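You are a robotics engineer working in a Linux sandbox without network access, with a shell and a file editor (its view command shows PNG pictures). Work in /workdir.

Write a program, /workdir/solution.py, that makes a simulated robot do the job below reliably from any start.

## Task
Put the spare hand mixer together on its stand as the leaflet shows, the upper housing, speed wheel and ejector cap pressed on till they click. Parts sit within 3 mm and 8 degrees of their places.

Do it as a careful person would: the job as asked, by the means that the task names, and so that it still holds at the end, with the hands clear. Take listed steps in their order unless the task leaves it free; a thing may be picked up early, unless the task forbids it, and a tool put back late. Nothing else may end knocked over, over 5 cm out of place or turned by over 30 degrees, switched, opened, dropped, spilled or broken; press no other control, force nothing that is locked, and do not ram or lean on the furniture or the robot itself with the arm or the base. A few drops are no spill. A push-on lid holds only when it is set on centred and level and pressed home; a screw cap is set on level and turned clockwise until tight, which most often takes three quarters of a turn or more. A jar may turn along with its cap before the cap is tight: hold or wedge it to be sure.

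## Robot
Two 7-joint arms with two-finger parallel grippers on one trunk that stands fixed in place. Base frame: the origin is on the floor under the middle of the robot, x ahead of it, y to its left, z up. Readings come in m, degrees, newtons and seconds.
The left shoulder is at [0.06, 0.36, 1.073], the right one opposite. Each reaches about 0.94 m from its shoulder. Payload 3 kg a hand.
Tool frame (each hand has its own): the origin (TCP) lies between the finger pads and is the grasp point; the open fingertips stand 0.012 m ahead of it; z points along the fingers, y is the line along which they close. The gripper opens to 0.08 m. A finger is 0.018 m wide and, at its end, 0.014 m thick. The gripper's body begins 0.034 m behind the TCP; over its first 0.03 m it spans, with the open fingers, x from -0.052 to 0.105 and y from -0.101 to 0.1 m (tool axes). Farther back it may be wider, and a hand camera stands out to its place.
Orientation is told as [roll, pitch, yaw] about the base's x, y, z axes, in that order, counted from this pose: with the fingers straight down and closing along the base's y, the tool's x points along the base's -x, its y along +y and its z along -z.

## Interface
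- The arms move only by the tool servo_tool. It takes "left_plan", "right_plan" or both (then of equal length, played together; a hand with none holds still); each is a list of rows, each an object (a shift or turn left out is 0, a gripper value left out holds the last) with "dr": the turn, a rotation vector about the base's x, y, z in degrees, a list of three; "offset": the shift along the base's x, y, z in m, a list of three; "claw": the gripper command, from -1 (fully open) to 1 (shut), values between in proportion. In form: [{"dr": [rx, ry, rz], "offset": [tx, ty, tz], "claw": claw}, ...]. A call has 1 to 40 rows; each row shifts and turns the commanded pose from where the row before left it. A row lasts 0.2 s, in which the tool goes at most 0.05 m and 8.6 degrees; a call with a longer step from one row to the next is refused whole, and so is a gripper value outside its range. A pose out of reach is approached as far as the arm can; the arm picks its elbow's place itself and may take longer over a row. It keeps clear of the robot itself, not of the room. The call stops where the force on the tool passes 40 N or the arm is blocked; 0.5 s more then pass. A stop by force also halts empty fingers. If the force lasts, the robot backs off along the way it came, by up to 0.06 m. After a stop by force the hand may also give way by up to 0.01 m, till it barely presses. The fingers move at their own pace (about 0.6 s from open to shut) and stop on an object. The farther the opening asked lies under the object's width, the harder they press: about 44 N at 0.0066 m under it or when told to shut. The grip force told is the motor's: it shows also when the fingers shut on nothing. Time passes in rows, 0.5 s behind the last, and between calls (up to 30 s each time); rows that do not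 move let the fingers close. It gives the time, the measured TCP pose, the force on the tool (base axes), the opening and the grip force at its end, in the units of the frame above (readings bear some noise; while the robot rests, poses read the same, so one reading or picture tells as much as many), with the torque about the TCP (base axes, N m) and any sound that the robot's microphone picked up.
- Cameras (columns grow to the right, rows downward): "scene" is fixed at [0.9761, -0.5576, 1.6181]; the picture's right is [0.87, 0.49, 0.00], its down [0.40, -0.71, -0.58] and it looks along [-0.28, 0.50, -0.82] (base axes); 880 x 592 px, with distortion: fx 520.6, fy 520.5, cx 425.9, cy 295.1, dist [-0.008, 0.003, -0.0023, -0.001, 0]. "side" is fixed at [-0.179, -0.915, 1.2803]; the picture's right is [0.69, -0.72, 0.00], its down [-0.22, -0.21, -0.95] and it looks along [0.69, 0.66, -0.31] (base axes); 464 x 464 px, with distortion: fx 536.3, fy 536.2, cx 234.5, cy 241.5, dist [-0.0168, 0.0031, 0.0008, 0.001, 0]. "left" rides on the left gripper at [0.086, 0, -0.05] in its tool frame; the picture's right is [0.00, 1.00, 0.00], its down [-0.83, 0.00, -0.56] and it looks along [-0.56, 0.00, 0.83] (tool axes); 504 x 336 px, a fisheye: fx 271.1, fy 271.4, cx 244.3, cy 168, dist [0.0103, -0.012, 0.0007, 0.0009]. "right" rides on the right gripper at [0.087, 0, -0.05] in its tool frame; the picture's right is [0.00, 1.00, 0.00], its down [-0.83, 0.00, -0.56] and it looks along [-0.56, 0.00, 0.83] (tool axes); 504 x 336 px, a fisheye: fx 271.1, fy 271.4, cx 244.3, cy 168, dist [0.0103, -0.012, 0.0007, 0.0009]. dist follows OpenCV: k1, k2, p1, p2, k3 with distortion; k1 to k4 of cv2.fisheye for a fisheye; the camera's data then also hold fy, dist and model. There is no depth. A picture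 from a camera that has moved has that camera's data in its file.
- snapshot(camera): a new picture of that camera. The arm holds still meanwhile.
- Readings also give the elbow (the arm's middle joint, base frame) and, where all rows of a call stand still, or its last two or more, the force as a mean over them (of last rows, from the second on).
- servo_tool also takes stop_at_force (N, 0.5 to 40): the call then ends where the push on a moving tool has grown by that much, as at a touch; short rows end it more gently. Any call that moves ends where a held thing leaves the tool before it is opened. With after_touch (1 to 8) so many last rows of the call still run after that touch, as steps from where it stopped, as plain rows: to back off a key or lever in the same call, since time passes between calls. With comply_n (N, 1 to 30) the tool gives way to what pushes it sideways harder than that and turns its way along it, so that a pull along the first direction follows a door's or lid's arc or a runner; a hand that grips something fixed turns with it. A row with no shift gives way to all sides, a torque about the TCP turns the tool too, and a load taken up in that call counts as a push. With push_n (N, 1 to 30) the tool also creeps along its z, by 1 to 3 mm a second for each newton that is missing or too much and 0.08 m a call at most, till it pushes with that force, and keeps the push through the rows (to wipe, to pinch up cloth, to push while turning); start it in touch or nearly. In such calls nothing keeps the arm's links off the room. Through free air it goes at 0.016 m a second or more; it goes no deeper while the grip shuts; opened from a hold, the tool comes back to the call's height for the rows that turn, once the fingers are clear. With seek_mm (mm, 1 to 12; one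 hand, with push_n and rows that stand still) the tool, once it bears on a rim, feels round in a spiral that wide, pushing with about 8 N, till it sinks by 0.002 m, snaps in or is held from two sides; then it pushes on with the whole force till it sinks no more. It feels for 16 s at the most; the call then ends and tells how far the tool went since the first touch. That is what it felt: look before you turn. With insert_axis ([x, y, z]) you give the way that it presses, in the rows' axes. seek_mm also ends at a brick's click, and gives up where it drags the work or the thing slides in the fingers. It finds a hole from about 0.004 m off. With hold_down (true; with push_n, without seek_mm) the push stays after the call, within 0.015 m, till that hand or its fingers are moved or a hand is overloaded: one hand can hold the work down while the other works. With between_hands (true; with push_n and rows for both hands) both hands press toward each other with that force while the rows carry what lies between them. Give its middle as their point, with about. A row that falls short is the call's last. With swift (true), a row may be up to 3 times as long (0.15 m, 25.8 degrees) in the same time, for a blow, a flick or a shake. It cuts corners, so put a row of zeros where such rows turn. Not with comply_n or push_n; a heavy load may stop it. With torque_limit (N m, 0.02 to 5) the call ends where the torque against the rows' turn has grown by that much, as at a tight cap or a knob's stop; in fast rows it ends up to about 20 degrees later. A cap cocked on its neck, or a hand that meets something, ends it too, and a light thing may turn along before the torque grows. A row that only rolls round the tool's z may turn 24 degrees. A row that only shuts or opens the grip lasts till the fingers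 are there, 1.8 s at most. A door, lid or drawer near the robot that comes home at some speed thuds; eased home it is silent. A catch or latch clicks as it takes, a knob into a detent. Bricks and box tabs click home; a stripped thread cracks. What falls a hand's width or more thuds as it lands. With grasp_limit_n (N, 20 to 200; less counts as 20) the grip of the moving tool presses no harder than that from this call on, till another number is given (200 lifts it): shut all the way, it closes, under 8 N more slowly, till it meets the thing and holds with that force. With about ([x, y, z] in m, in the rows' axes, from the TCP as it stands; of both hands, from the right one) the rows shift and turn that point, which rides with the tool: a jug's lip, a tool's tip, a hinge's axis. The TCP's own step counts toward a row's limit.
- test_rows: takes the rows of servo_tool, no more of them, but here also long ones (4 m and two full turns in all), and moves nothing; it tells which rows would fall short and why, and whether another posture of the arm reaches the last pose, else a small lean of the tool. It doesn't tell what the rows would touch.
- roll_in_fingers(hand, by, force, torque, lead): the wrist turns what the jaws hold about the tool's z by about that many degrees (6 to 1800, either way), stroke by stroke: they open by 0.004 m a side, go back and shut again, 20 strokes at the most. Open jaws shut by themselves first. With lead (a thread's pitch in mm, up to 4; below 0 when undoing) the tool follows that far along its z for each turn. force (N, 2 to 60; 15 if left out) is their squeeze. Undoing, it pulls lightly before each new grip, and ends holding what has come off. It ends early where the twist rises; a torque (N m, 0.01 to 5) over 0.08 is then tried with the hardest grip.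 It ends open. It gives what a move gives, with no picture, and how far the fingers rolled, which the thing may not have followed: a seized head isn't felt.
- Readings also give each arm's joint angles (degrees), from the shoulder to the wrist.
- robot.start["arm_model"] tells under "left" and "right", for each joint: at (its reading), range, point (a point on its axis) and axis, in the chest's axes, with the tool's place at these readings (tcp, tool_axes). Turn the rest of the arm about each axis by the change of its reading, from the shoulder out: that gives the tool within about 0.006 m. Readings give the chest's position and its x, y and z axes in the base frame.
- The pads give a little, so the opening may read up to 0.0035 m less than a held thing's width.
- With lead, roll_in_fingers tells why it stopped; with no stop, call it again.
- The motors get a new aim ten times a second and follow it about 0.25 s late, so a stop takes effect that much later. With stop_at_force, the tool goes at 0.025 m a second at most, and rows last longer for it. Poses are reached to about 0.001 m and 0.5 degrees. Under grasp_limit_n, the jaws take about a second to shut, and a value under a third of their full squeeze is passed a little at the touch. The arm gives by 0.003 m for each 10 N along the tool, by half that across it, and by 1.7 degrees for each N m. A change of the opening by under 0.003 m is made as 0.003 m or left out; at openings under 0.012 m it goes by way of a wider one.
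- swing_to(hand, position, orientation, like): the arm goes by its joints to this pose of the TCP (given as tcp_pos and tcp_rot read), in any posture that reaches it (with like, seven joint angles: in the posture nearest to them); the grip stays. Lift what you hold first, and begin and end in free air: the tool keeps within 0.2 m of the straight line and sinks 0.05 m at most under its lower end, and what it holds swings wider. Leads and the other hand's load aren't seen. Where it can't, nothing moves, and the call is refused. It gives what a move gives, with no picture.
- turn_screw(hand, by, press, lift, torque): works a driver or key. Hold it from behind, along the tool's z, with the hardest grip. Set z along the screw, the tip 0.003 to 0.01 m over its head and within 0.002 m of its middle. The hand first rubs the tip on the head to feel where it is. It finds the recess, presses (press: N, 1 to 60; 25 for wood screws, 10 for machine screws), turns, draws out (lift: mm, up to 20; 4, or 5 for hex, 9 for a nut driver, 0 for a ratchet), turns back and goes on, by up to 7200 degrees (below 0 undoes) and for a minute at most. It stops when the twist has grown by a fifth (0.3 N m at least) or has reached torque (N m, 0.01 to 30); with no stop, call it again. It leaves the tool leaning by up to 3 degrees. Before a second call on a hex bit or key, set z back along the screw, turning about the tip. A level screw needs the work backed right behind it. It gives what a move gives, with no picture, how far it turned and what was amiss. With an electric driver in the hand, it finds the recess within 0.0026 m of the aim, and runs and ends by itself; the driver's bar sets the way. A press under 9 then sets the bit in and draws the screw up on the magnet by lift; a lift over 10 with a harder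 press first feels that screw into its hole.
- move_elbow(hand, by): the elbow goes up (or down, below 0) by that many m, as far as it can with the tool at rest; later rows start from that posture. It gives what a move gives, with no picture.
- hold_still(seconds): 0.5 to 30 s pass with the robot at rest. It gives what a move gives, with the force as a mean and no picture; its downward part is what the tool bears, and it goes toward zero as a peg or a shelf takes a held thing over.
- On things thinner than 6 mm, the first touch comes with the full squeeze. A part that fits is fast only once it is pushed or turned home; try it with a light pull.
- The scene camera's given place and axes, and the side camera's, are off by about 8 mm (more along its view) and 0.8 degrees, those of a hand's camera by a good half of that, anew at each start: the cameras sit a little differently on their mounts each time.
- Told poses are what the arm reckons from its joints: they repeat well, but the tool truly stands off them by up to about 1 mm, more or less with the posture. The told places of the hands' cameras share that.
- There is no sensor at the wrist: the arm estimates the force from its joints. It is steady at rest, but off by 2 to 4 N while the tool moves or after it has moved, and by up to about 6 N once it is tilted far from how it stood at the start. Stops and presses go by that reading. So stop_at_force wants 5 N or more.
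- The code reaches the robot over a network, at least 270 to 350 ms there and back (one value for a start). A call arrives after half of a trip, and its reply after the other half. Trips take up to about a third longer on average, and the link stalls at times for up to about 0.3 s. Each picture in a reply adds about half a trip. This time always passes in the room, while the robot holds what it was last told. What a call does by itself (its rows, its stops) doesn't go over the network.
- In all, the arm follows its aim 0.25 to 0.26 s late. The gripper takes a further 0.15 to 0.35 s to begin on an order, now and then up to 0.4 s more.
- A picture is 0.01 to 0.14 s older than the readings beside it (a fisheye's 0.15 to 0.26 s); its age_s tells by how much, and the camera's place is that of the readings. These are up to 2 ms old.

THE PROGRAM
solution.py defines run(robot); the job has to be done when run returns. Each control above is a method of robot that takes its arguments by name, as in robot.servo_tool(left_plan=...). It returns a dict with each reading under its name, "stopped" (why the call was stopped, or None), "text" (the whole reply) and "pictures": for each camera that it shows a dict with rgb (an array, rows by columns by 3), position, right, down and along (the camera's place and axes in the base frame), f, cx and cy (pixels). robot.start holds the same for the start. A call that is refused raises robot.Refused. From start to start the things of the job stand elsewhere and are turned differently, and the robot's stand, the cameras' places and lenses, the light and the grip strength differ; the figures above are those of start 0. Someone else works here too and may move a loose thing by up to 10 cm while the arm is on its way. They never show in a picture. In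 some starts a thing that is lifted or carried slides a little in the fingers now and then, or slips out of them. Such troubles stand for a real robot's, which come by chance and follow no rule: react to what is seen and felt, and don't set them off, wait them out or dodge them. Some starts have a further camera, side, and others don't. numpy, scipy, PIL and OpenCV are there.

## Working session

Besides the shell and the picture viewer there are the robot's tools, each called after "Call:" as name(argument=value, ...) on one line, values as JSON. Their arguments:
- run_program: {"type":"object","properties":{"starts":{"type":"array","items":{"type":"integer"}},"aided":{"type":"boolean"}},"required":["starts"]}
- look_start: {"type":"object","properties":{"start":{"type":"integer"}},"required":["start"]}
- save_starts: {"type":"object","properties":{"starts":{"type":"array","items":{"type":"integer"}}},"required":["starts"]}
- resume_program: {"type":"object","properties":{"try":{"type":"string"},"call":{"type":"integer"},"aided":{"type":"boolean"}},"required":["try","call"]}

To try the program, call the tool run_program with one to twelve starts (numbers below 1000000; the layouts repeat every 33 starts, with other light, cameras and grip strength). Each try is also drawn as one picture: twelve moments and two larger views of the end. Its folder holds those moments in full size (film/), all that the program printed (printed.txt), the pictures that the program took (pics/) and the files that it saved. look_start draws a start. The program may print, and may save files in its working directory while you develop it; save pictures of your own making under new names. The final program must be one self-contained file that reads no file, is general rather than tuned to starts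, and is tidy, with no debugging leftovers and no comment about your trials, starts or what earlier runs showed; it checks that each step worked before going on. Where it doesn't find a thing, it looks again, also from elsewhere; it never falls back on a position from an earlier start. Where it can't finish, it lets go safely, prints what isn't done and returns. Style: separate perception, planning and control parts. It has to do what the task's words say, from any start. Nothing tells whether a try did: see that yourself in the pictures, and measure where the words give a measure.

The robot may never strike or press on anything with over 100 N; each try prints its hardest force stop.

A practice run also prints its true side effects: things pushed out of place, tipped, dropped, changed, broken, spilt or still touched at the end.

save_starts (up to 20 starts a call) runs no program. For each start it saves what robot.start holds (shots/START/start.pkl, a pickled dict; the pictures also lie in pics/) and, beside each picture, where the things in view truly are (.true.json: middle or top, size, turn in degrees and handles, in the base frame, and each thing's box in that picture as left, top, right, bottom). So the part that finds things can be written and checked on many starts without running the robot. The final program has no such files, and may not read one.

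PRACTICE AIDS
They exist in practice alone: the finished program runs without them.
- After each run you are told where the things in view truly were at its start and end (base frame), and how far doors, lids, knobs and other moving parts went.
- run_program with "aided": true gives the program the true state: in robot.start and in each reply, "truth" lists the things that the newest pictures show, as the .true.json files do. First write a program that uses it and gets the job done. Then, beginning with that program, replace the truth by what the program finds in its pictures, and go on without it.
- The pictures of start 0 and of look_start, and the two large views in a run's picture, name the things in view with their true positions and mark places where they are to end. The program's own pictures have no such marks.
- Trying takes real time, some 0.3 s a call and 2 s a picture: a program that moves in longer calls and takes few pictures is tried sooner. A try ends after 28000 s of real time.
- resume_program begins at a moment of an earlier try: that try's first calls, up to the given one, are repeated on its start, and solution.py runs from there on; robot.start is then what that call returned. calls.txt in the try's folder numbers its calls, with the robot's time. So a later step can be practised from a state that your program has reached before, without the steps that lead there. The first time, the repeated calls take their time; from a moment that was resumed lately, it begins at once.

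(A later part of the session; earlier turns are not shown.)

Call:
run_program(starts=[0,5,25], aided=true)

```text
start 0: the program crashed; ended at 568 s after 228 calls; force stops 0; side effects: hm beater1 is still touched; picture: runs/014_start0/film.png
truly, at the start (base frame, m): lower mixer housing middle [0.639, 0.16, 0.757], turned -89.0 degrees; worm wheel middle [0.776, 0.181, 0.77], turned -87.0 degrees; brush holder middle [0.661, -0.184, 0.758], turned -125.0 degrees; spare beater middle [0.851, 0.23, 0.819], turned -87.0 degrees; worm wheel middle [0.779, 0.121, 0.77], turned -87.0 degrees; brush holder middle [0.739, -0.263, 0.758], turned -94.0 degrees; spare beater middle [0.855, 0.15, 0.819], turned -87.0 degrees; mixer motor middle [0.665, -0.028, 0.758], turned -92.0 degrees; speed switch middle [0.629, -0.428, 0.759], turned -73.0 degrees; ejector yoke middle [0.61, -0.127, 0.752], turned -67.0 degrees; ejector spring middle [0.773, 0.236, 0.756], turned -87.0 degrees; upper mixer housing middle [0.816, -0.416, 0.791], turned -78.0 degrees; speed wheel middle [0.657, -0.27, 0.747], turned -65.0 degrees; ejector cap middle [0.676, -0.406, 0.749], turned -120.0 degrees; drying board middle [0.817, 0.158, 0.756], turned -87.0 degrees; mixer stand middle [0.764, -0.106, 0.763], turned -90.0 degrees
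truly, at the end (base frame, m): lower mixer housing middle [0.765, -0.09, 0.777], turned -90.0 degrees; worm wheel middle [0.748, -0.04, 0.788], turned -74.0 degrees; brush holder middle [0.746, -0.124, 0.782], turned -91.0 degrees; spare beater middle [0.851, 0.23, 0.819], turned -87.0 degrees; worm wheel middle [0.783, -0.04, 0.788], turned -102.0 degrees; brush holder middle [0.784, -0.123, 0.782], turned -90.0 degrees; spare beater middle [0.681, 0.032, 0.941], turned 165.0 degrees; mixer motor middle [0.765, -0.087, 0.782], turned -90.0 degrees; speed switch middle [0.765, -0.164, 0.783], turned -90.0 degrees; ejector yoke middle [0.766, -0.039, 0.81], turned -90.0 degrees; upper mixer housing middle [0.765, -0.09, 0.84], turned -90.0 degrees; speed wheel middle [0.765, -0.07, 0.889], turned -16.0 degrees; ejector cap middle [0.765, -0.034, 0.891], turned -118.0 degrees; mixer stand middle [0.764, -0.106, 0.763], turned -90.0 degrees; drying board middle [0.817, 0.158, 0.756], turned -87.0 degrees; leaflet middle [1.051, -0.174, 0.873], turned -102.0 degrees

[190]   loose [0.76] [-0.  -0.  -1.4 -0.   0.2 -0. ] err[ 0.7 -0.4  0.9] yaw0 lean1/1
[190]   in hand [0.73] [-0.7 -0.  -0.8 -0.   0.1 -0. ] err[ 1.4 -0.4  0.4] yaw0 lean1/1
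[190] parent [0.62] err[ 1.4 -0.4 -0.8] yaw-0 lean0/0
[194] down (0, 0) 1.91 planned 0.00 [-0.1  0.7  1.9 -0.  -0.4 -0.1] [-1.5, -0.2, 1.2]
    [195] heard: snap
[196] pressed True [ 0.3  1.1  0.8  0.2 -1.  -0.1] [-9.6, -4.2, 28.9]
[199] seated 0.86 [-0.1 -0.2  0.7  0.6 -0.7  0.1] err[ 1.7 -0.6  0.3] yaw0 lean1/0
[199] == speed wheel 491.10
[201] pre [0.76] err[ 1.1 -0.2 -0.2] yaw0 lean0/0 [ 0.2  0.5 -0.  -0.   0.  -2. ]
[203] at part -0.21 [-0.5 -0.  -0.2 -0.1 -0.1 -0. ]
[204] gripped 19.80 [-0.5  0.  -0.1  0.   0.1  0. ]
[205]   loose [0.76] [-0.1 -0.  -0.6 -0.  -0.5  0. ] err[ 0.8 -0.2  0.2] yaw0 lean1/0
[208]   loose [0.79] [-0.2 -0.  -0.6 -0.  -0.2 -0. ] err[1.  0.4 0. ] yaw0 lean0/0
[208]   in hand [0.75] [-0.7 -0.  -0.3 -0.   0.  -0. ] err[ 1.3  0.7 -0.3] yaw0 lean0/0
[208] parent [0.58] err[ 1.3 -0.1 -0.9] yaw0 lean0/0
[212] down (0, 0) 1.98 planned 0.00 [ 0.4  0.3  2.   0.1 -0.4 -0.3] [0.1, 0.8, 2.4]
    [213] heard: snap
[214] pressed True [ 1.4  0.9  0.4  0.3 -0.9 -0.3] [-8.8, -3.6, 28.2]
[217] seated 0.89 [-0.1 -0.1  0.4  0.2  0.2 -0. ] err[ 0.8  0.2 -0.2] yaw0 lean0/0
[217] == beater 530.60
[220] pre [0.69] err[ 2.3  0.  -0.2] yaw0 lean0/2 [ 1.7  1.3 -0.   0.6 -0.2  0.1]
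[223] at part -0.31 [ 0.3 -0.  -0.2 -0.2  0.2 -0.3]
[224] gripped 43.80 [ 0.4  0.  -0.3  0.  -0.2  0. ]
[225]   loose [0.76] [ 1.7  0.  -1.9  0.4 -2.1  0.4] err[1.6 0.3 0.2] yaw-0 lean2/2
[228]   in hand [0.71] [ 2.  -0.  -0.7  0.3  0.   0.2] err[ 0.1 -0.9 -0.7] yaw-0 lean0/2
Traceback (most recent call last):
  File "solution.py", line 1627, in run
    def run(robot): _run(Spy(robot))
                    ~~~~^^^^^^^^^^^^
  File "solution.py", line 1579, in run
    Job(robot).run()
    ~~~~~~~~~~~~~~^^
  File "solution.py", line 1572, in run
    self.install(step)
    ~~~~~~~~~~~~^^^^^^
  File "solution.py", line 1561, in install
    arm = self.hand_over(arm, step)
  File "solution.py", line 1487, in hand_over
    trace("handover", choice.cost, choice.tool[:3, 2], choice.grasp.pose[:3, 2])
                                   ~~~~~~~~~~~^^^^^^^
TypeError: 'NoneType' object is not subscriptable

start 5: the program ran to its end; ended at 431 s after 173 calls; force stops 0; side effects: none; picture: runs/014_start5/film.png
truly, at the start (base frame, m): lower mixer housing middle [0.614, 0.129, 0.757], turned -93.0 degrees; worm wheel middle [0.785, 0.236, 0.77], turned -70.0 degrees; brush holder middle [0.639, -0.291, 0.758], turned -56.0 degrees; spare beater middle [0.842, 0.305, 0.819], turned -70.0 degrees; worm wheel middle [0.806, 0.18, 0.77], turned -70.0 degrees; brush holder middle [0.586, -0.283, 0.758], turned -122.0 degrees; spare beater middle [0.87, 0.23, 0.819], turned -70.0 degrees; mixer motor middle [0.61, -0.119, 0.758], turned -94.0 degrees; speed switch middle [0.662, -0.435, 0.759], turned -89.0 degrees; ejector yoke middle [0.61, -0.237, 0.752], turned -75.0 degrees; ejector spring middle [0.766, 0.288, 0.756], turned -70.0 degrees; upper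 mixer housing middle [0.884, -0.341, 0.791], turned -85.0 degrees; speed wheel middle [0.666, -0.182, 0.747], turned -54.0 degrees; ejector cap middle [0.749, -0.38, 0.749], turned -55.0 degrees; mixer stand middle [0.764, -0.106, 0.763], turned -90.0 degrees; drying board middle [0.831, 0.226, 0.756], turned -70.0 degrees
truly, at the end (base frame, m): lower mixer housing middle [0.764, -0.091, 0.777], turned -90.0 degrees; worm wheel middle [0.747, -0.041, 0.788], turned -80.0 degrees; brush holder middle [0.784, -0.124, 0.782], turned -90.0 degrees; spare beater middle [0.842, 0.304, 0.819], turned -70.0 degrees; worm wheel middle [0.782, -0.041, 0.788], turned -54.0 degrees; brush holder middle [0.745, -0.124, 0.782], turned -90.0 degrees; spare beater middle [0.87, 0.23, 0.819], turned -70.0 degrees; mixer motor middle [0.764, -0.088, 0.782], turned -90.0 degrees; speed switch middle [0.764, -0.165, 0.783], turned -89.0 degrees; ejector yoke middle [0.765, -0.042, 0.81], turned -90.0 degrees; ejector spring middle [0.765, -0.042, 0.815], turned -86.0 degrees; upper mixer housing middle [0.884, -0.341, 0.791], turned -85.0 degrees; speed wheel middle [0.666, -0.182, 0.747], turned -54.0 degrees; ejector cap middle [0.749, -0.38, 0.749], turned -55.0 degrees; mixer stand middle [0.764, -0.106, 0.763], turned -90.0 degrees; leaflet middle [1.098, -0.094, 0.873], turned -93.0 degrees
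[0.66, 0.25] err[-1.3 -0.6  0.4] yaw1 lean0/0 [-1.1  0.6 -0.  -0.   0.   4.6]
[118] at part 0.80 [ 0.2 -0.   0.8 -0.1  0.2 -0.4]
[119] gripped 25.10 [-0.   0.   0.2  0.  -0.1  0. ]
[120]   loose [0.75] [-3.  -0.1  1.9 -0.2  1.3  0.5] err[-0.1  2.  -2.3] yaw-0 lean1/1
[123]   loose [0.42] [-1.6  0.1  0.6  0.1  3.9  0. ] err[-0.4 -0.5 -0.3] yaw0 lean4/0
[123]   in hand [0.39] [-1.   0.1  0.2  0.   0.   0. ] err[-0.4 -0.   0.1] yaw0 lean0/0
[123] parent [0.43] err[-0.6 -0.6 -0.1] yaw-0 lean0/0
[125] down (0, 0) 5.87 planned 7.00 [ 0.4  0.6  5.9  0.4 -0.  -0.2] [-1.3, 0.1, -1.5]
[129] seated 0.46 [ 0.4 -0.4 -0.   0.2  0.3  0.1] err[-1.2 -1.2  0.3] yaw-1 lean0/0
[129] == ejector yoke 318.10
[131] pre [0.66] err[-0.3 -0.3  0. ] yaw-0 lean0/0 [-0.5  0.5  0.   0.  -0.   0.2]
[133] at part 0.86 [ 0.4  0.9  1.   0.1 -0.1  0.1]
[134] gripped 16.90 [ 0.5  0.   0.8 -0.   0.1  0. ]
[135]   loose [0.61] [ 0.1  0.   0.6  0.1 -0.6  0.2] err[ 0.9 -0.5  0.3] yaw-0 lean1/0
[138]   loose [0.56] [ 0.2  0.   0.5 -0.1 -0.6 -0. ] err[ 0.8 -0.4  0.1] yaw-0 lean0/0
[138]   in hand [0.54] [ 0.1 -0.   0.6 -0.  -0.2  0. ] err[ 0.9 -0.4 -0.1] yaw-0 lean0/0
[138] parent [0.41] err[ 0.9 -0.5 -0.1] yaw-0 lean0/0
[140] down (0, 0) -0.23 planned 0.00 [ 0.8  0.3 -0.3  0.2 -0.3  0.1] [0.5, -1.5, 1.4]
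[144] seated 0.59 [-0.1  0.4  0.   0.4  0.1 -0.1] err[ 0.3 -0.7 -0. ] yaw-0 lean0/0
[144] == ejector spring 350.70
[147] pre [0.55] err[ 1.4 -1.  -0.1] yaw0 lean0/0 [ 0.4 -0.2 -0.   0.  -0.   4.9]
[151] at part 0.10 [ 0.3 -0.3  0.2  0.1 -0.  -0.1]
[152] gripped 12.20 [0.3 0.  0.  0.  0.1 0. ]
[153]   loose [0.72] [-0.2 -0.2 -5.4 -0.  -3.4  0. ] err[ 0.9 -0.7  4.2] yaw0 lean3/0
[156]   loose [0.75] [-2.3 -0.   1.7 -0.   1.1  0. ] err[ 3.5 -2.5 -1.3] yaw0 lean1/1
[156]   in hand [0.64] [-0.2 -0.1  0.1  0.   0.1  0. ] err[ 1.4 -1.3 -0.2] yaw0 lean0/1
[156] parent [0.69] err[ 0.2 -1.2  0. ] yaw-0 lean0/0
[158] down (0, 0) -0.22 planned 0.00 [ 0.4  0.  -0.2  0.1 -0.  -0.1] [-3.6, 1.4, 4.7]
[162] seated 0.61 [ 0.3  0.3 -0.5 -0.1 -0.2 -0. ] err[ 0.8 -1.5 -1.1] yaw0 lean0/0
[162] == upper housing 396.40
[165] parent [0.49] err[ 1.3 -0.7 -0.2] yaw-0 lean0/0
[167] pre [0.7, 0.47] err[-0.9 -0.9  0.4] yaw0 lean0/0 [-2.7  1.1  0.   0.   0.   0.6]
[169] at part -0.23 [ 0.3 -0.1 -0.1  0.2 -0.   0.1]
upper housing: the fingers shut to 30.4 mm on the upper housing, not 26.0 mm
   truth [([0.884, -0.341, 0.791], -85.0, 0)] tcp [array([ 430. ,  430.1, 1020. ]), array([ 883.9, -346.9,  826. ])]
Not finished: rescue.

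start 25: the program ran to its end; ended at 102 s after 30 calls; force stops 0; side effects: none; picture: runs/014_start25/film.png
truly, at the start (base frame, m): lower mixer housing middle [0.615, 0.11, 0.757], turned -94.0 degrees; worm wheel middle [0.766, 0.225, 0.77], turned -83.0 degrees; brush holder middle [0.676, -0.215, 0.758], turned -85.0 degrees; spare beater middle [0.837, 0.279, 0.819], turned -83.0 degrees; worm wheel middle [0.773, 0.165, 0.77], turned -83.0 degrees; brush holder middle [0.733, -0.353, 0.758], turned -83.0 degrees; spare beater middle [0.846, 0.199, 0.819], turned -83.0 degrees; mixer motor middle [0.647, -0.105, 0.758], turned -82.0 degrees; speed switch middle [0.653, -0.435, 0.759], turned -64.0 degrees; ejector yoke middle [0.596, -0.216, 0.752], turned -96.0 degrees; ejector spring middle [0.759, 0.279, 0.756], turned -83.0 degrees; upper mixer housing middle [0.908, -0.395, 0.791], turned -128.0 degrees; speed wheel middle [0.703, -0.287, 0.747], turned -118.0 degrees; ejector cap middle [0.782, -0.399, 0.749], turned -72.0 degrees; mixer stand middle [0.764, -0.106, 0.763], turned -90.0 degrees; drying board middle [0.808, 0.205, 0.756], turned -83.0 degrees
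truly, at the end (base frame, m): lower mixer housing middle [0.764, -0.09, 0.777], turned -90.0 degrees; worm wheel middle [0.766, 0.225, 0.77], turned -83.0 degrees; brush holder middle [0.676, -0.215, 0.758], turned -85.0 degrees; spare beater middle [0.837, 0.279, 0.819], turned -83.0 degrees; worm wheel middle [0.773, 0.165, 0.77], turned -83.0 degrees; brush holder middle [0.733, -0.353, 0.758], turned -83.0 degrees; spare beater middle [0.846, 0.199, 0.819], turned -83.0 degrees; mixer motor middle [0.605, -0.046, 0.758], turned -81.0 degrees; speed switch middle [0.653, -0.435, 0.759], turned -64.0 degrees; ejector yoke middle [0.596, -0.216, 0.752], turned -96.0 degrees; ejector spring middle [0.759, 0.279, 0.756], turned -83.0 degrees; upper mixer housing middle [0.908, -0.395, 0.791], turned -128.0 degrees; speed wheel middle [0.703, -0.287, 0.747], turned -118.0 degrees; ejector cap middle [0.782, -0.399, 0.749], turned -72.0 degrees; mixer stand middle [0.764, -0.106, 0.763], turned -90.0 degrees; drying board middle [0.808, 0.205, 0.756], turned -83.0 degrees
[0] mount 0.96
[0] mount 0.93
[11] level 740.00 [array([ 82.4,   0.3, -45.4]), array([ 82. ,  -0.8, -49.3])]
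[11] found lower housing [0.68, 0.61] err[ 1.  -0.2 -0.2] yaw-0 lean0/0
[11] found leaflet [0.71, 0.49] at[1035.5   24.4  868.5] yaw-103 lean0
[11] found upper housing [0.62, 0.5] err[ 1.9 -0.7  0.4] yaw-1 lean0/0
[11] found motor [0.66, 0.28] err[ 1.2  0.  -0. ] yaw-0 lean0/0
[11] found ejector yoke [0.8, 0.8] err[ 1.3 -0.7  0. ] yaw1 lean0/0
[11] found brush holder [0.84, 0.7] err[ 0.8 -0.4 -0. ] yaw-1 lean0/0
[11] found brush holder [0.8, 0.6] err[ 1.3 -1.   0. ] yaw0 lean0/0
[11] found speed switch [0.69, 0.68] err[ 0.8 -0.7  0.4] yaw3 lean0/0
[11] found ejector cap [0.9, 0.9] err[ 1.8 -0.4 -0.2] yaw0 lean0/0
[11] found speed wheel [0.88, 0.88] err[ 1.7 -0.7 -0.2] yaw0 lean0/0
[11] found beater [0.8, 0.79] err[ 2.2 -0.1 -0.2] yaw-1 lean0/2
[11] found beater [0.79, 0.77] err[ 0.6 -0.  -0.2] yaw-0 lean0/2
[11] found worm wheel [0.81] err[ 0.7 -0.3 -0.2] yaw0 lean0/0
[11] found worm wheel [0.76] err[ 0.5 -0.7 -0.2] yaw0 lean0/0
[11] found ejector spring [0.68, 0.68] err[ 0.5  0.7 -0.1] yaw0 lean0/0
[11] == lower housing 31.50
[13] pre [0.55, 0.42] err[ 1.3  1.1 -0.3] yaw-0 lean0/0 [ 0.3  1.4 -0.1  0.   0.1 -0.2]
[15] at part 0.45 [ 0.2 -0.3  0.5  0.1  0.2  0.1]
[16] gripped 5.70 [-0.3  0.   0.6  0.   0.1  0. ]
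[17]   loose [0.46] [-0.3  0.   0.4  0.4 -0.6 -0.3] err[ 0.6  0.6 -0.1] yaw-0 lean1/0
[20]   loose [0.49] [-0.4  0.   0.5  0.5 -0.6 -0.4] err[-0.3  0.7 -0.5] yaw0 lean1/1
[20]   in hand [0.48] [-0.4  0.   0.4  0.4 -0.5 -0.4] err[-0.3  0.7 -0.5] yaw0 lean0/1
[20] parent [0.37] err[ 1.  -0.   0.3] yaw-0 lean0/0
[22] down (0, 0) 0.26 planned 0.00 [-0.2  0.5  0.3  0.3 -0.2  0.2] [-2.2, 0.7, 5.9]
[26] seated 0.58 [ 0.1  0.1 -0.1 -0.3  0.  -0.1] err[ 1.3  0.6 -0.2] yaw-0 lean0/0
[26] == motor 94.80
[28] not there [0.05, 0.1] err[ 43.2 -59.   -0. ] yaw-1 lean0/0
motor: the motor is not where it was
   truth [([0.605, -0.046, 0.758], -81.0, 0)] tcp [array([ 429.8,  429.3, 1019.7]), array([ 648.6, -108.6,  822.7])]
Not finished: rescue.
```

```bash
cd /workdir; ls -l --time-style=full-iso runs/014_start*/{log.pkl,calls.txt,film.png} | awk '{print $5,$7,$9}'; stat -c '%w %n' runs/014_start*/log.pkl; grep -h "==\|down\|pressed\|seated" runs/014_start0/printed.txt | cut -c1-150;  grep -h "down" runs/014_start5/printed.txt | cut -c1-150
```

```text
4992 00:00:00.000000000 runs/014_start0/calls.txt
1465166 00:00:00.000000000 runs/014_start0/film.png
33249736 16:10:36.793246574 runs/014_start0/log.pkl
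597 00:00:00.000000000 runs/014_start25/calls.txt
1541836 00:00:00.000000000 runs/014_start25/film.png
10517738 16:02:27.773962328 runs/014_start25/log.pkl
3749 00:00:00.000000000 runs/014_start5/calls.txt
1459333 00:00:00.000000000 runs/014_start5/film.png
27953782 16:07:56.549253771 runs/014_start5/log.pkl
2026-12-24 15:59:35.457276274 +0000 runs/014_start0/log.pkl
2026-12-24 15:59:35.133276289 +0000 runs/014_start25/log.pkl
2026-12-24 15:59:37.029276204 +0000 runs/014_start5/log.pkl
[11] == lower housing 31.60
[23] down (0, 0) 0.39 planned 0.00 [0.2 1.2 0.4 0.2 0.1 0.3] [1.1, 0.8, 1.2]
[27] seated 0.58 [ 0.2 -0.1  0.1 -0.1  0.1  0.6] err[ 0.3 -0.6  0. ] yaw0 lean0/0
[27] == motor 95.90
[38] down (0, 0) 4.48 planned 7.00 [-0.2  0.6  4.5 -0.1  0.   0.2] [-0.3, 2.8, -2.1]
[42] seated 0.52 [ 0.1  0.8 -0.2  1.5  0.4 -0.8] err[ 0.6 -0.6 -0. ] yaw-0 lean2/0
[42] == worm wheel 124.50
[56] down (0, 0) 0.24 planned 3.00 [-0.2  0.1  0.2 -0.3  0.1 -0. ] [2.1, 2.1, 5.1]
[60] seated 0.71 [ 0.6 -0.3  0.3 -0.3 -0.2 -0.2] err[1.4 0.6 0.1] yaw0 lean0/0
[60] == worm wheel 169.50
[71] down (0, 0) -0.19 planned 0.00 [ 0.2 -0.  -0.2  0.1  0.2  0.1] [0.6, 2.2, 4.3]
[75] seated 0.59 [ 0.1 -0.3  0.4 -0.2 -0.2 -0.3] err[ 0.3 -0.5  0.2] yaw0 lean0/0
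[75] == brush holder 201.80
[87] down (0, 0) 4.39 planned 7.00 [ 0.8  0.3  4.4 -0.3  0.1  0.2] [0.4, 0.2, 1.8]
[91] seated 0.62 [-0.3  0.5 -0.  -0.3 -0.2 -0.1] err[-0.2 -0.4  0. ] yaw-0 lean0/0
[91] == brush holder 243.30
[104] down (0, 0) 4.26 planned 7.00 [-0.3  0.   4.3 -0.   0.2  0.2] [1.1, 1.2, 1.8]
[108] seated 0.71 [ 0.1 -0.2 -0.2 -0.1  0.1 -0.4] err[ 0.1 -1.1 -0.1] yaw1 lean0/0
[108] == speed switch 275.40
[120] down (0, 0) 5.85 planned 7.00 [ 0.  -0.2  5.9 -0.2 -0.2  0. ] [0.7, 0.8, 1.3]
[124] seated 0.50 [ 0.1  0.2 -0.2  0.6  0.7 -0. ] err[ 0.1 -0.8  0.3] yaw-0 lean1/0
[124] == ejector yoke 308.30
[135] down (0, 0) 0.24 planned 0.00 [ 0.1  0.3  0.2  0.1 -0.3  0.3] [0.1, 1.2, 5.9]
[139] seated 0.70 [-0.6  0.1  0.2  0.6  0.1  0.1] err[ 1.8 -1.   0.2] yaw-0 lean1/0
[139] == ejector spring 340.20
[153] down (0, 0) 0.24 planned 0.00 [ 0.   0.4  0.2 -0.1 -0.   0. ] [-0.7, 1.8, 3.2]
[157] seated 0.61 [-0.  -0.2 -0.6 -0.1 -0.1 -0. ] err[ 0.5 -0.2 -1.1] yaw0 lean0/0
[157] == upper housing 385.40
[175] down (0, 0) 2.16 planned 0.00 [-0.3  0.8  2.2  0.1  0.2  0.1] [0.7, 1.7, 1.6]
[177] pressed True [-0.   1.8  0.7 -0.  -0.2  0.2] [-9.4, 0.8, 25.4]
[180] seated 0.75 [ 0.5 -0.3  1.6  0.2 -0.2  0. ] err[-0.  -0.8  0.6] yaw-0 lean0/0
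[180] == ejector cap 447.50
[194] down (0, 0) 1.91 planned 0.00 [-0.1  0.7  1.9 -0.  -0.4 -0.1] [-1.5, -0.2, 1.2]
[196] pressed True [ 0.3  1.1  0.8  0.2 -1.  -0.1] [-9.6, -4.2, 28.9]
[199] seated 0.86 [-0.1 -0.2  0.7  0.6 -0.7  0.1] err[ 1.7 -0.6  0.3] yaw0 lean1/0
[199] == speed wheel 491.10
[212] down (0, 0) 1.98 planned 0.00 [ 0.4  0.3  2.   0.1 -0.4 -0.3] [0.1, 0.8, 2.4]
[214] pressed True [ 1.4  0.9  0.4  0.3 -0.9 -0.3] [-8.8, -3.6, 28.2]
[217] seated 0.89 [-0.1 -0.1  0.4  0.2  0.2 -0. ] err[ 0.8  0.2 -0.2] yaw0 lean0/0
[217] == beater 530.60
[22] down (0, 0) 0.33 planned 0.00 [ 0.2  0.7  0.3  0.1 -0.1  0.3] [-0.9, -0.2, -0.4]
[37] down (0, 0) 4.48 planned 7.00 [ 0.2  0.5  4.5  0.1 -0.2  0.3] [-1.3, -0.2, -1.7]
[53] down (0, 0) 10.38 planned 3.00 [ 0.8  0.2 10.4 -0.1 -0.2  0.1] [-1.5, -0.9, 1.2]
[58] down (-1.5, 0) 12.09 planned 3.00 [ 0.6 -0.4 12.1  0.4  0.3 -0.4] [-1.8, -0.3, 1.2]
[61] down (1.5, 0) 0.49 planned 3.00 [ 0.1  0.5  0.5 -0.3 -0.6  0.1] [-1.5, -0.3, 2.6]
[76] down (0, 0) 9.84 planned 0.00 [-0.1  0.   9.8 -0.3  0.2  0.3] [-2.3, 0.2, 0.4]
[79] down (-1.5, 0) 0.34 planned 0.00 [ 0.2  0.   0.3  0.1 -0.4 -0.2] [-0.8, 0.6, 4.2]
[95] down (0, 0) 4.10 planned 7.00 [ 0.7  0.5  4.1  0.   0.1 -0. ] [-0.2, -0.9, 1.8]
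[110] down (0, 0) 3.72 planned 7.00 [0.8 0.3 3.7 0.3 0.  0.1] [-1.1, 0.5, 0.7]
[125] down (0, 0) 5.87 planned 7.00 [ 0.4  0.6  5.9  0.4 -0.  -0.2] [-1.3, 0.1, -1.5]
[140] down (0, 0) -0.23 planned 0.00 [ 0.8  0.3 -0.3  0.2 -0.3  0.1] [0.5, -1.5, 1.4]
[158] down (0, 0) -0.22 planned 0.00 [ 0.4  0.  -0.2  0.1 -0.  -0.1] [-3.6, 1.4, 4.7]
```

View /workdir/runs/014_start0/film.png

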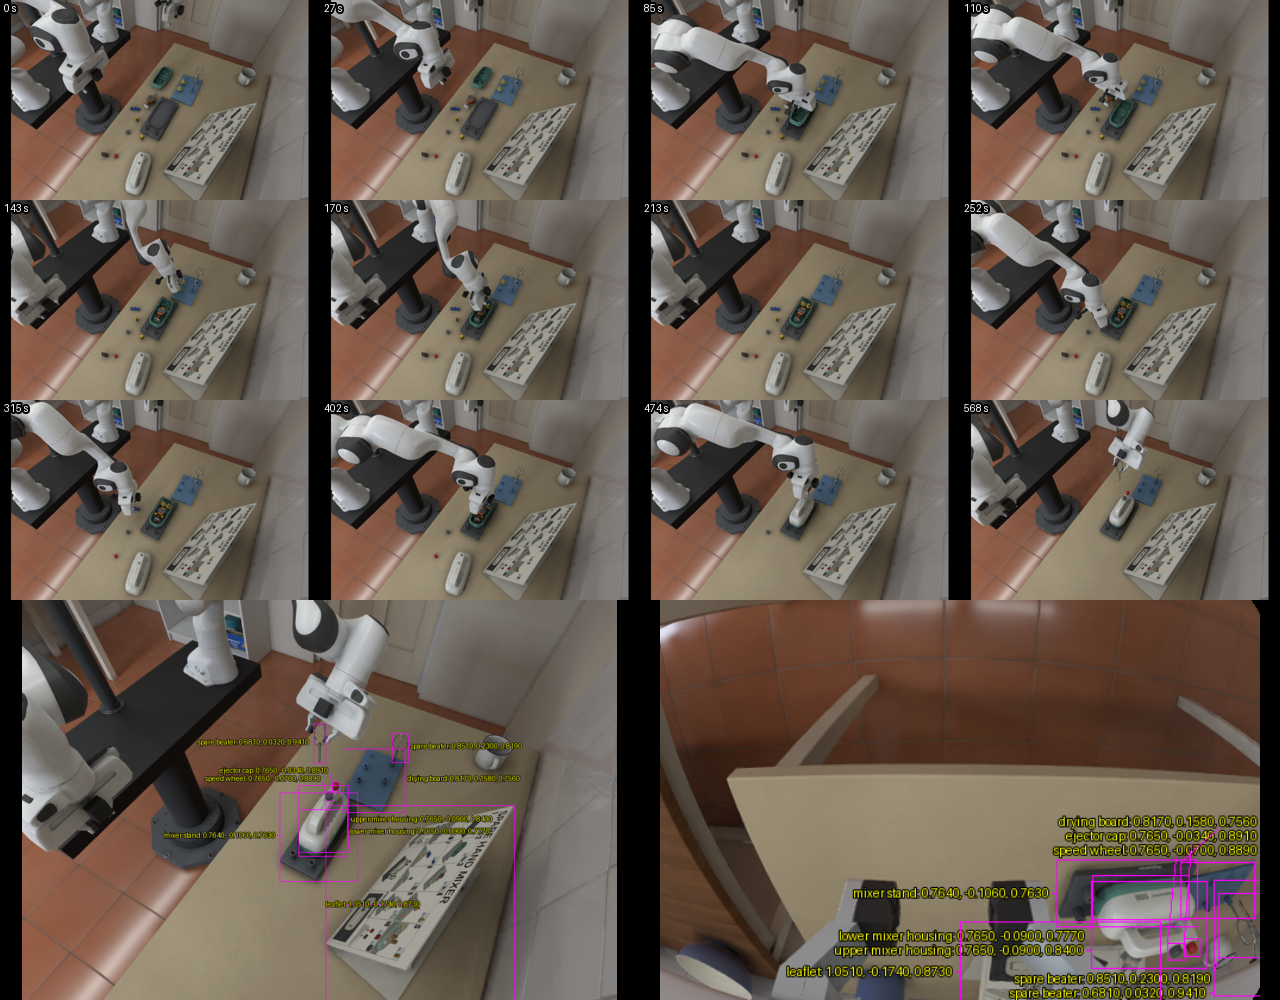

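```bash
cd /workdir && ls && wc -l src/*.py exp/tail.py && cat mk && cat src/a_geometry.py src/b_mesh.py
```

```text
__pycache__
dev.py
exp
kin.py
m9.pkl
mk
mount15l.pkl
mount15r.pkl
mounts.pkl
old
p1.py
pics
q1.py
r1.py
r2.py
runs
shots
solution.py
src
start0
tools_v.py
view
xlib.py
   95 src/a_geometry.py
  158 src/b_mesh.py
  183 src/c_shapes.py
  184 src/d_view.py
  135 src/e_fit.py
   77 src/f_find.py
   90 src/g_bench.py
  286 src/h_plan.py
  171 src/i_control.py
  202 src/j_job.py
   46 exp/tail.py
 1627 total
#!/bin/bash
cd /workdir; cat src/*.py exp/tail.py > solution.py; python -m py_compile solution.py
"""Assembles the spare hand mixer on its stand, in the order of the leaflet.

Lengths are in mm and angles in degrees; poses are 4 x 4 matrices in the robot's base frame.
The file has five parts: geometry, part models, perception, planning and control.
"""
from functools import cached_property
from typing import NamedTuple

import cv2
import numpy as np
from numpy.lib.stride_tricks import sliding_window_view
from scipy import ndimage
from scipy.spatial.transform import Rotation

# ======================================================================================
# Geometry
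# ======================================================================================

UP = np.array([0.0, 0.0, 1.0])
FINGERS_DOWN = np.diag([-1.0, 1.0, -1.0, 1.0])


def shift(x=0.0, y=0.0, z=0.0):
    pose = np.eye(4)
    pose[:3, 3] = x, y, z
    return pose


def turn(x=0.0, y=0.0, z=0.0):
    """The pose of a rotation vector."""
    pose = np.eye(4)
    pose[:3, :3] = Rotation.from_rotvec([x, y, z], degrees=True).as_matrix()
    return pose


def pointing(x, y, z, yaw=0.0, tilt=0.0):
    """A tool pose: fingers down, tilted about their closing line so that the camera sinks, then turned."""
    return shift(x, y, z) @ turn(z=yaw) @ turn(y=-tilt) @ FINGERS_DOWN


def inverse(pose):
    result = np.eye(4)
    result[:3, :3] = pose[:3, :3].T
    result[:3, 3] = -pose[:3, :3].T @ pose[:3, 3]
    return result


def apply(pose, points):
    return np.asarray(points, float) @ pose[:3, :3].T + pose[:3, 3]


def unit(vectors):
    vectors = np.asarray(vectors, float)
    return vectors / np.maximum(np.linalg.norm(vectors, axis=-1, keepdims=True), 1e-12)


def wrap(angle, period=360.0):
    return (angle + period / 2) % period - period / 2


def rotation_vector(matrix):
    return Rotation.from_matrix(matrix[:3, :3]).as_rotvec(degrees=True)


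def heading(pose):
    return np.degrees(np.arctan2(pose[1, 0], pose[0, 0]))


def upright(pose, z):
    """The pose stood straight, at the height z."""
    return shift(*pose[:2, 3], z) @ turn(z=heading(pose))


def angle_between(a, b):
    return np.degrees(np.arccos(np.clip(unit(a) @ unit(b), -1, 1)))


def lean(pose):
    return angle_between(pose[:3, 2], UP)


def distance(a, b):
    return np.linalg.norm(a[:3, 3] - b[:3, 3])


def nudged(pose, step):
    """The pose shifted by step[:3] and turned about its origin by step[3:], in the parent's axes."""
    result = turn(*step[3:]) @ pose
    result[:3, 3] = pose[:3, 3] + step[:3]
    return result


def difference(pose, reference):
    """The step that nudges the reference onto the pose."""
    return np.r_[pose[:3, 3] - reference[:3, 3], rotation_vector(pose[:3, :3] @ reference[:3, :3].T)]


# ======================================================================================
# Part models
# ======================================================================================


def circle(radius, z, count=20):
    angle = np.arange(count) * 2 * np.pi / count
    return np.c_[radius * np.cos(angle), radius * np.sin(angle), np.full(count, z)]


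def rectangle(length, width, z, corner=0.0):
    a, b = length / 2, width / 2
    if corner == 0:
        return np.array([[a, b, z], [-a, b, z], [-a, -b, z], [a, -b, z]], float)
    points = []
    for quarter, (sx, sy) in enumerate([(1, 1), (-1, 1), (-1, -1), (1, -1)]):
        for angle in np.radians(90 * quarter + np.array([0, 45, 90])):
            points.append([sx * (a - corner) + corner * np.cos(angle),
                           sy * (b - corner) + corner * np.sin(angle), z])
    return np.array(points)


def oval(a, b, z, power=4.0, count=48):
    """A superellipse with half axes a and b."""
    angle = np.arange(count) * 2 * np.pi / count
    c, s = np.cos(angle), np.sin(angle)
    radius = (np.abs(c) ** power + np.abs(s) ** power) ** (-1 / power)
    return np.c_[a * radius * c, b * radius * s, np.full(count, z)]


def thinned(points, cell):
    """The first of the points in each cell of a grid."""
    return points[np.unique(np.round(points / cell), axis=0, return_index=True)[1]]


class Shape:
    """A surface of quadrilaterals, with points along the edges that a camera may see."""

    SHARP = np.cos(np.radians(50))

    def __init__(self, spacing=1.5):
        self.spacing = spacing
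        self.quads = np.zeros((0, 4, 3))
        self.samples = np.zeros((0, 14))    # point, tangent, both faces' normals, crease and rim weight
        self.solids = []                    # the corners of each piece

    def loft(self, rings, at=np.eye(4), caps=(True, True), crease=1.0, rim=1.0):
        """Adds the skin over anticlockwise rings, listed up the outside and down the inside."""
        rings = apply(at, np.array(rings))
        after = np.roll(rings, -1, axis=1)
        quads = np.stack([rings[:-1], after[:-1], after[1:], rings[1:]], axis=2)
        normals = unit(np.cross(quads[:, :, 2] - quads[:, :, 0], quads[:, :, 3] - quads[:, :, 1]))
        axis = np.tile(at[:3, 2], (1, rings.shape[1], 1))
        below = np.concatenate([-axis if caps[0] else normals[:1], normals])
        above = np.concatenate([normals, axis if caps[1] else normals[-1:]])
        self.add_edges(rings, after, below, above, crease, rim)
        self.add_edges(rings[:-1], rings[1:], np.roll(normals, 1, axis=1), normals, crease, rim)
        faces = [self.quads, quads.reshape(-1, 4, 3)]
        for ring, capped in zip((rings[0][::-1], rings[-1]), caps):
            if capped:
                faces.append(np.array([ring[[i, i + 1, -i - 2, -i - 1]] for i in range(len(ring) // 2 - 1)]))
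        self.quads = np.concatenate(faces)
        self.solids.append(rings.reshape(-1, 3))
        return self

    def lathe(self, profile, at=np.eye(4), count=20, **options):
        return self.loft([circle(radius, z, count) for radius, z in profile], at, **options)

    def box(self, length, width, low, high, at=np.eye(4), fillet=0.0, **options):
        if fillet == 0:
            return self.loft([rectangle(length, width, z) for z in (low, high)], at, **options)
        steps = [(1.0, 0.0), (0.293, 0.293), (0.0, 1.0)]
        levels = [(inset, low + rise * fillet) for inset, rise in steps]
        levels += [(inset, high - rise * fillet) for inset, rise in steps[::-1]]
        return self.loft([rectangle(length - 2 * fillet * inset, width - 2 * fillet * inset, z,
                                    fillet * (1.01 - inset)) for inset, z in levels], at, **options)

    def outline(self, ring, at=np.eye(4), weight=1.0):
        """Adds a closed line that is drawn on a face whose normal is the z axis of at."""
        ring = apply(at, ring)
        normal = np.tile(at[:3, 2], (len(ring), 1))
        self.add_edges(ring, np.roll(ring, -1, axis=0), normal, normal, weight, 0.0, drawn=True)
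        return self

    def line(self, start, end, normal, weight=1.0):
        """Adds a straight line that is drawn on a face with this normal."""
        start, end, normal = (np.array(v, float) for v in (start, end, normal))
        self.add_edges(start, end, normal, normal, weight, 0.0, drawn=True)
        return self

    def add_edges(self, starts, ends, left, right, crease, rim, drawn=False):
        starts, ends, left, right = (v.reshape(-1, 3) for v in (starts, ends, left, right))
        sharp = drawn | (np.sum(left * right, axis=1) < self.SHARP)
        counts = np.maximum(1, np.round(np.linalg.norm(ends - starts, axis=1) / self.spacing)).astype(int)
        edge = np.repeat(np.arange(len(counts)), counts)
        along = (np.arange(len(edge)) - np.repeat(np.cumsum(counts) - counts, counts) + 0.5) / counts[edge]
        span = (ends - starts)[edge]
        share = np.minimum(1, np.linalg.norm(span, axis=1) / counts[edge] / self.spacing)
        self.samples = np.concatenate([self.samples, np.c_[
            starts[edge] + along[:, None] * span, unit(span), left[edge], right[edge],
            crease * sharp[edge] * share, rim * share]])

    @cached_property
    def cloud(self):
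        """Points on the surface: close together along the edges, wider apart on the faces."""
        points = [self.samples[:, :3], *self.solids]
        for a, b, c, d in self.quads:
            u, v = (np.linspace(0, 1, int(np.linalg.norm(side) / self.spacing / 3) + 2)[1:-1] for side in (b - a, d - a))
            near, far = a + np.outer(u, b - a), d + np.outer(u, c - d)
            points.append((near + v[:, None, None] * (far - near)).reshape(-1, 3))
        points = np.concatenate(points)
        return thinned(points[np.argsort(-points[:, 2])], 2.5)

    @cached_property
    def bounds(self):
        corners = np.concatenate(self.solids)
        return np.array([corners.min(axis=0), corners.max(axis=0)])

    @cached_property
    def middle(self):
        return self.bounds.mean(axis=0)

    @cached_property
    def radius(self):
        return np.linalg.norm(self.cloud - self.middle, axis=1).max()

    def spans(self, point):
        """Tells whether the point lies over or under this shape."""
        return bool(np.all((point[:2] > self.bounds[0, :2]) & (point[:2] < self.bounds[1, :2])))

    def edges_seen_from(self, eye):
        """Points, tangents, weights and outward directions (zero at creases) of edges that face the eye."""
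        point, tangent, left, right = (self.samples[:, i:i + 3] for i in (0, 3, 6, 9))
        a, b = (np.sum(normal * (eye - point), axis=1) > 0 for normal in (left, right))
        weight = np.where(a != b, self.samples[:, 13], self.samples[:, 12] * a)
        keep = weight > 0
        return point[keep], tangent[keep], weight[keep], ((left + right) * (a != b)[:, None])[keep]

    def hides(self, eye, points, slack=0.6):
        """Tells for each point whether this shape lies between it and the eye."""
        reach = np.linalg.norm(points - eye, axis=1)
        rays = ((points - eye) / reach[:, None]).astype(np.float32)
        if not np.any(np.linalg.norm(np.cross(rays, self.middle - eye), axis=1) < self.radius):
            return np.zeros(len(points), bool)
        quads = self.quads - eye
        normal = np.cross(quads[:, 2] - quads[:, 0], quads[:, 3] - quads[:, 1])
        height = np.sum(normal * quads.mean(axis=1), axis=1)
        quads, normal, height = quads[height < 0], normal[height < 0], height[height < 0]
        sides = np.cross(quads, np.roll(quads, -1, axis=1)).astype(np.float32)
        inside = rays @ sides[:, 0].T <= 0
        for side in (1, 2, 3):
            inside &= rays @ sides[:, side].T <= 0
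        ray, face = np.nonzero(inside)
        slope = np.sum(rays[ray] * normal[face], axis=1)
        hit = (slope < 0) & (height[face] > slope * (reach[ray] - slack))
        return np.bincount(ray[hit], minlength=len(points)) > 0
```

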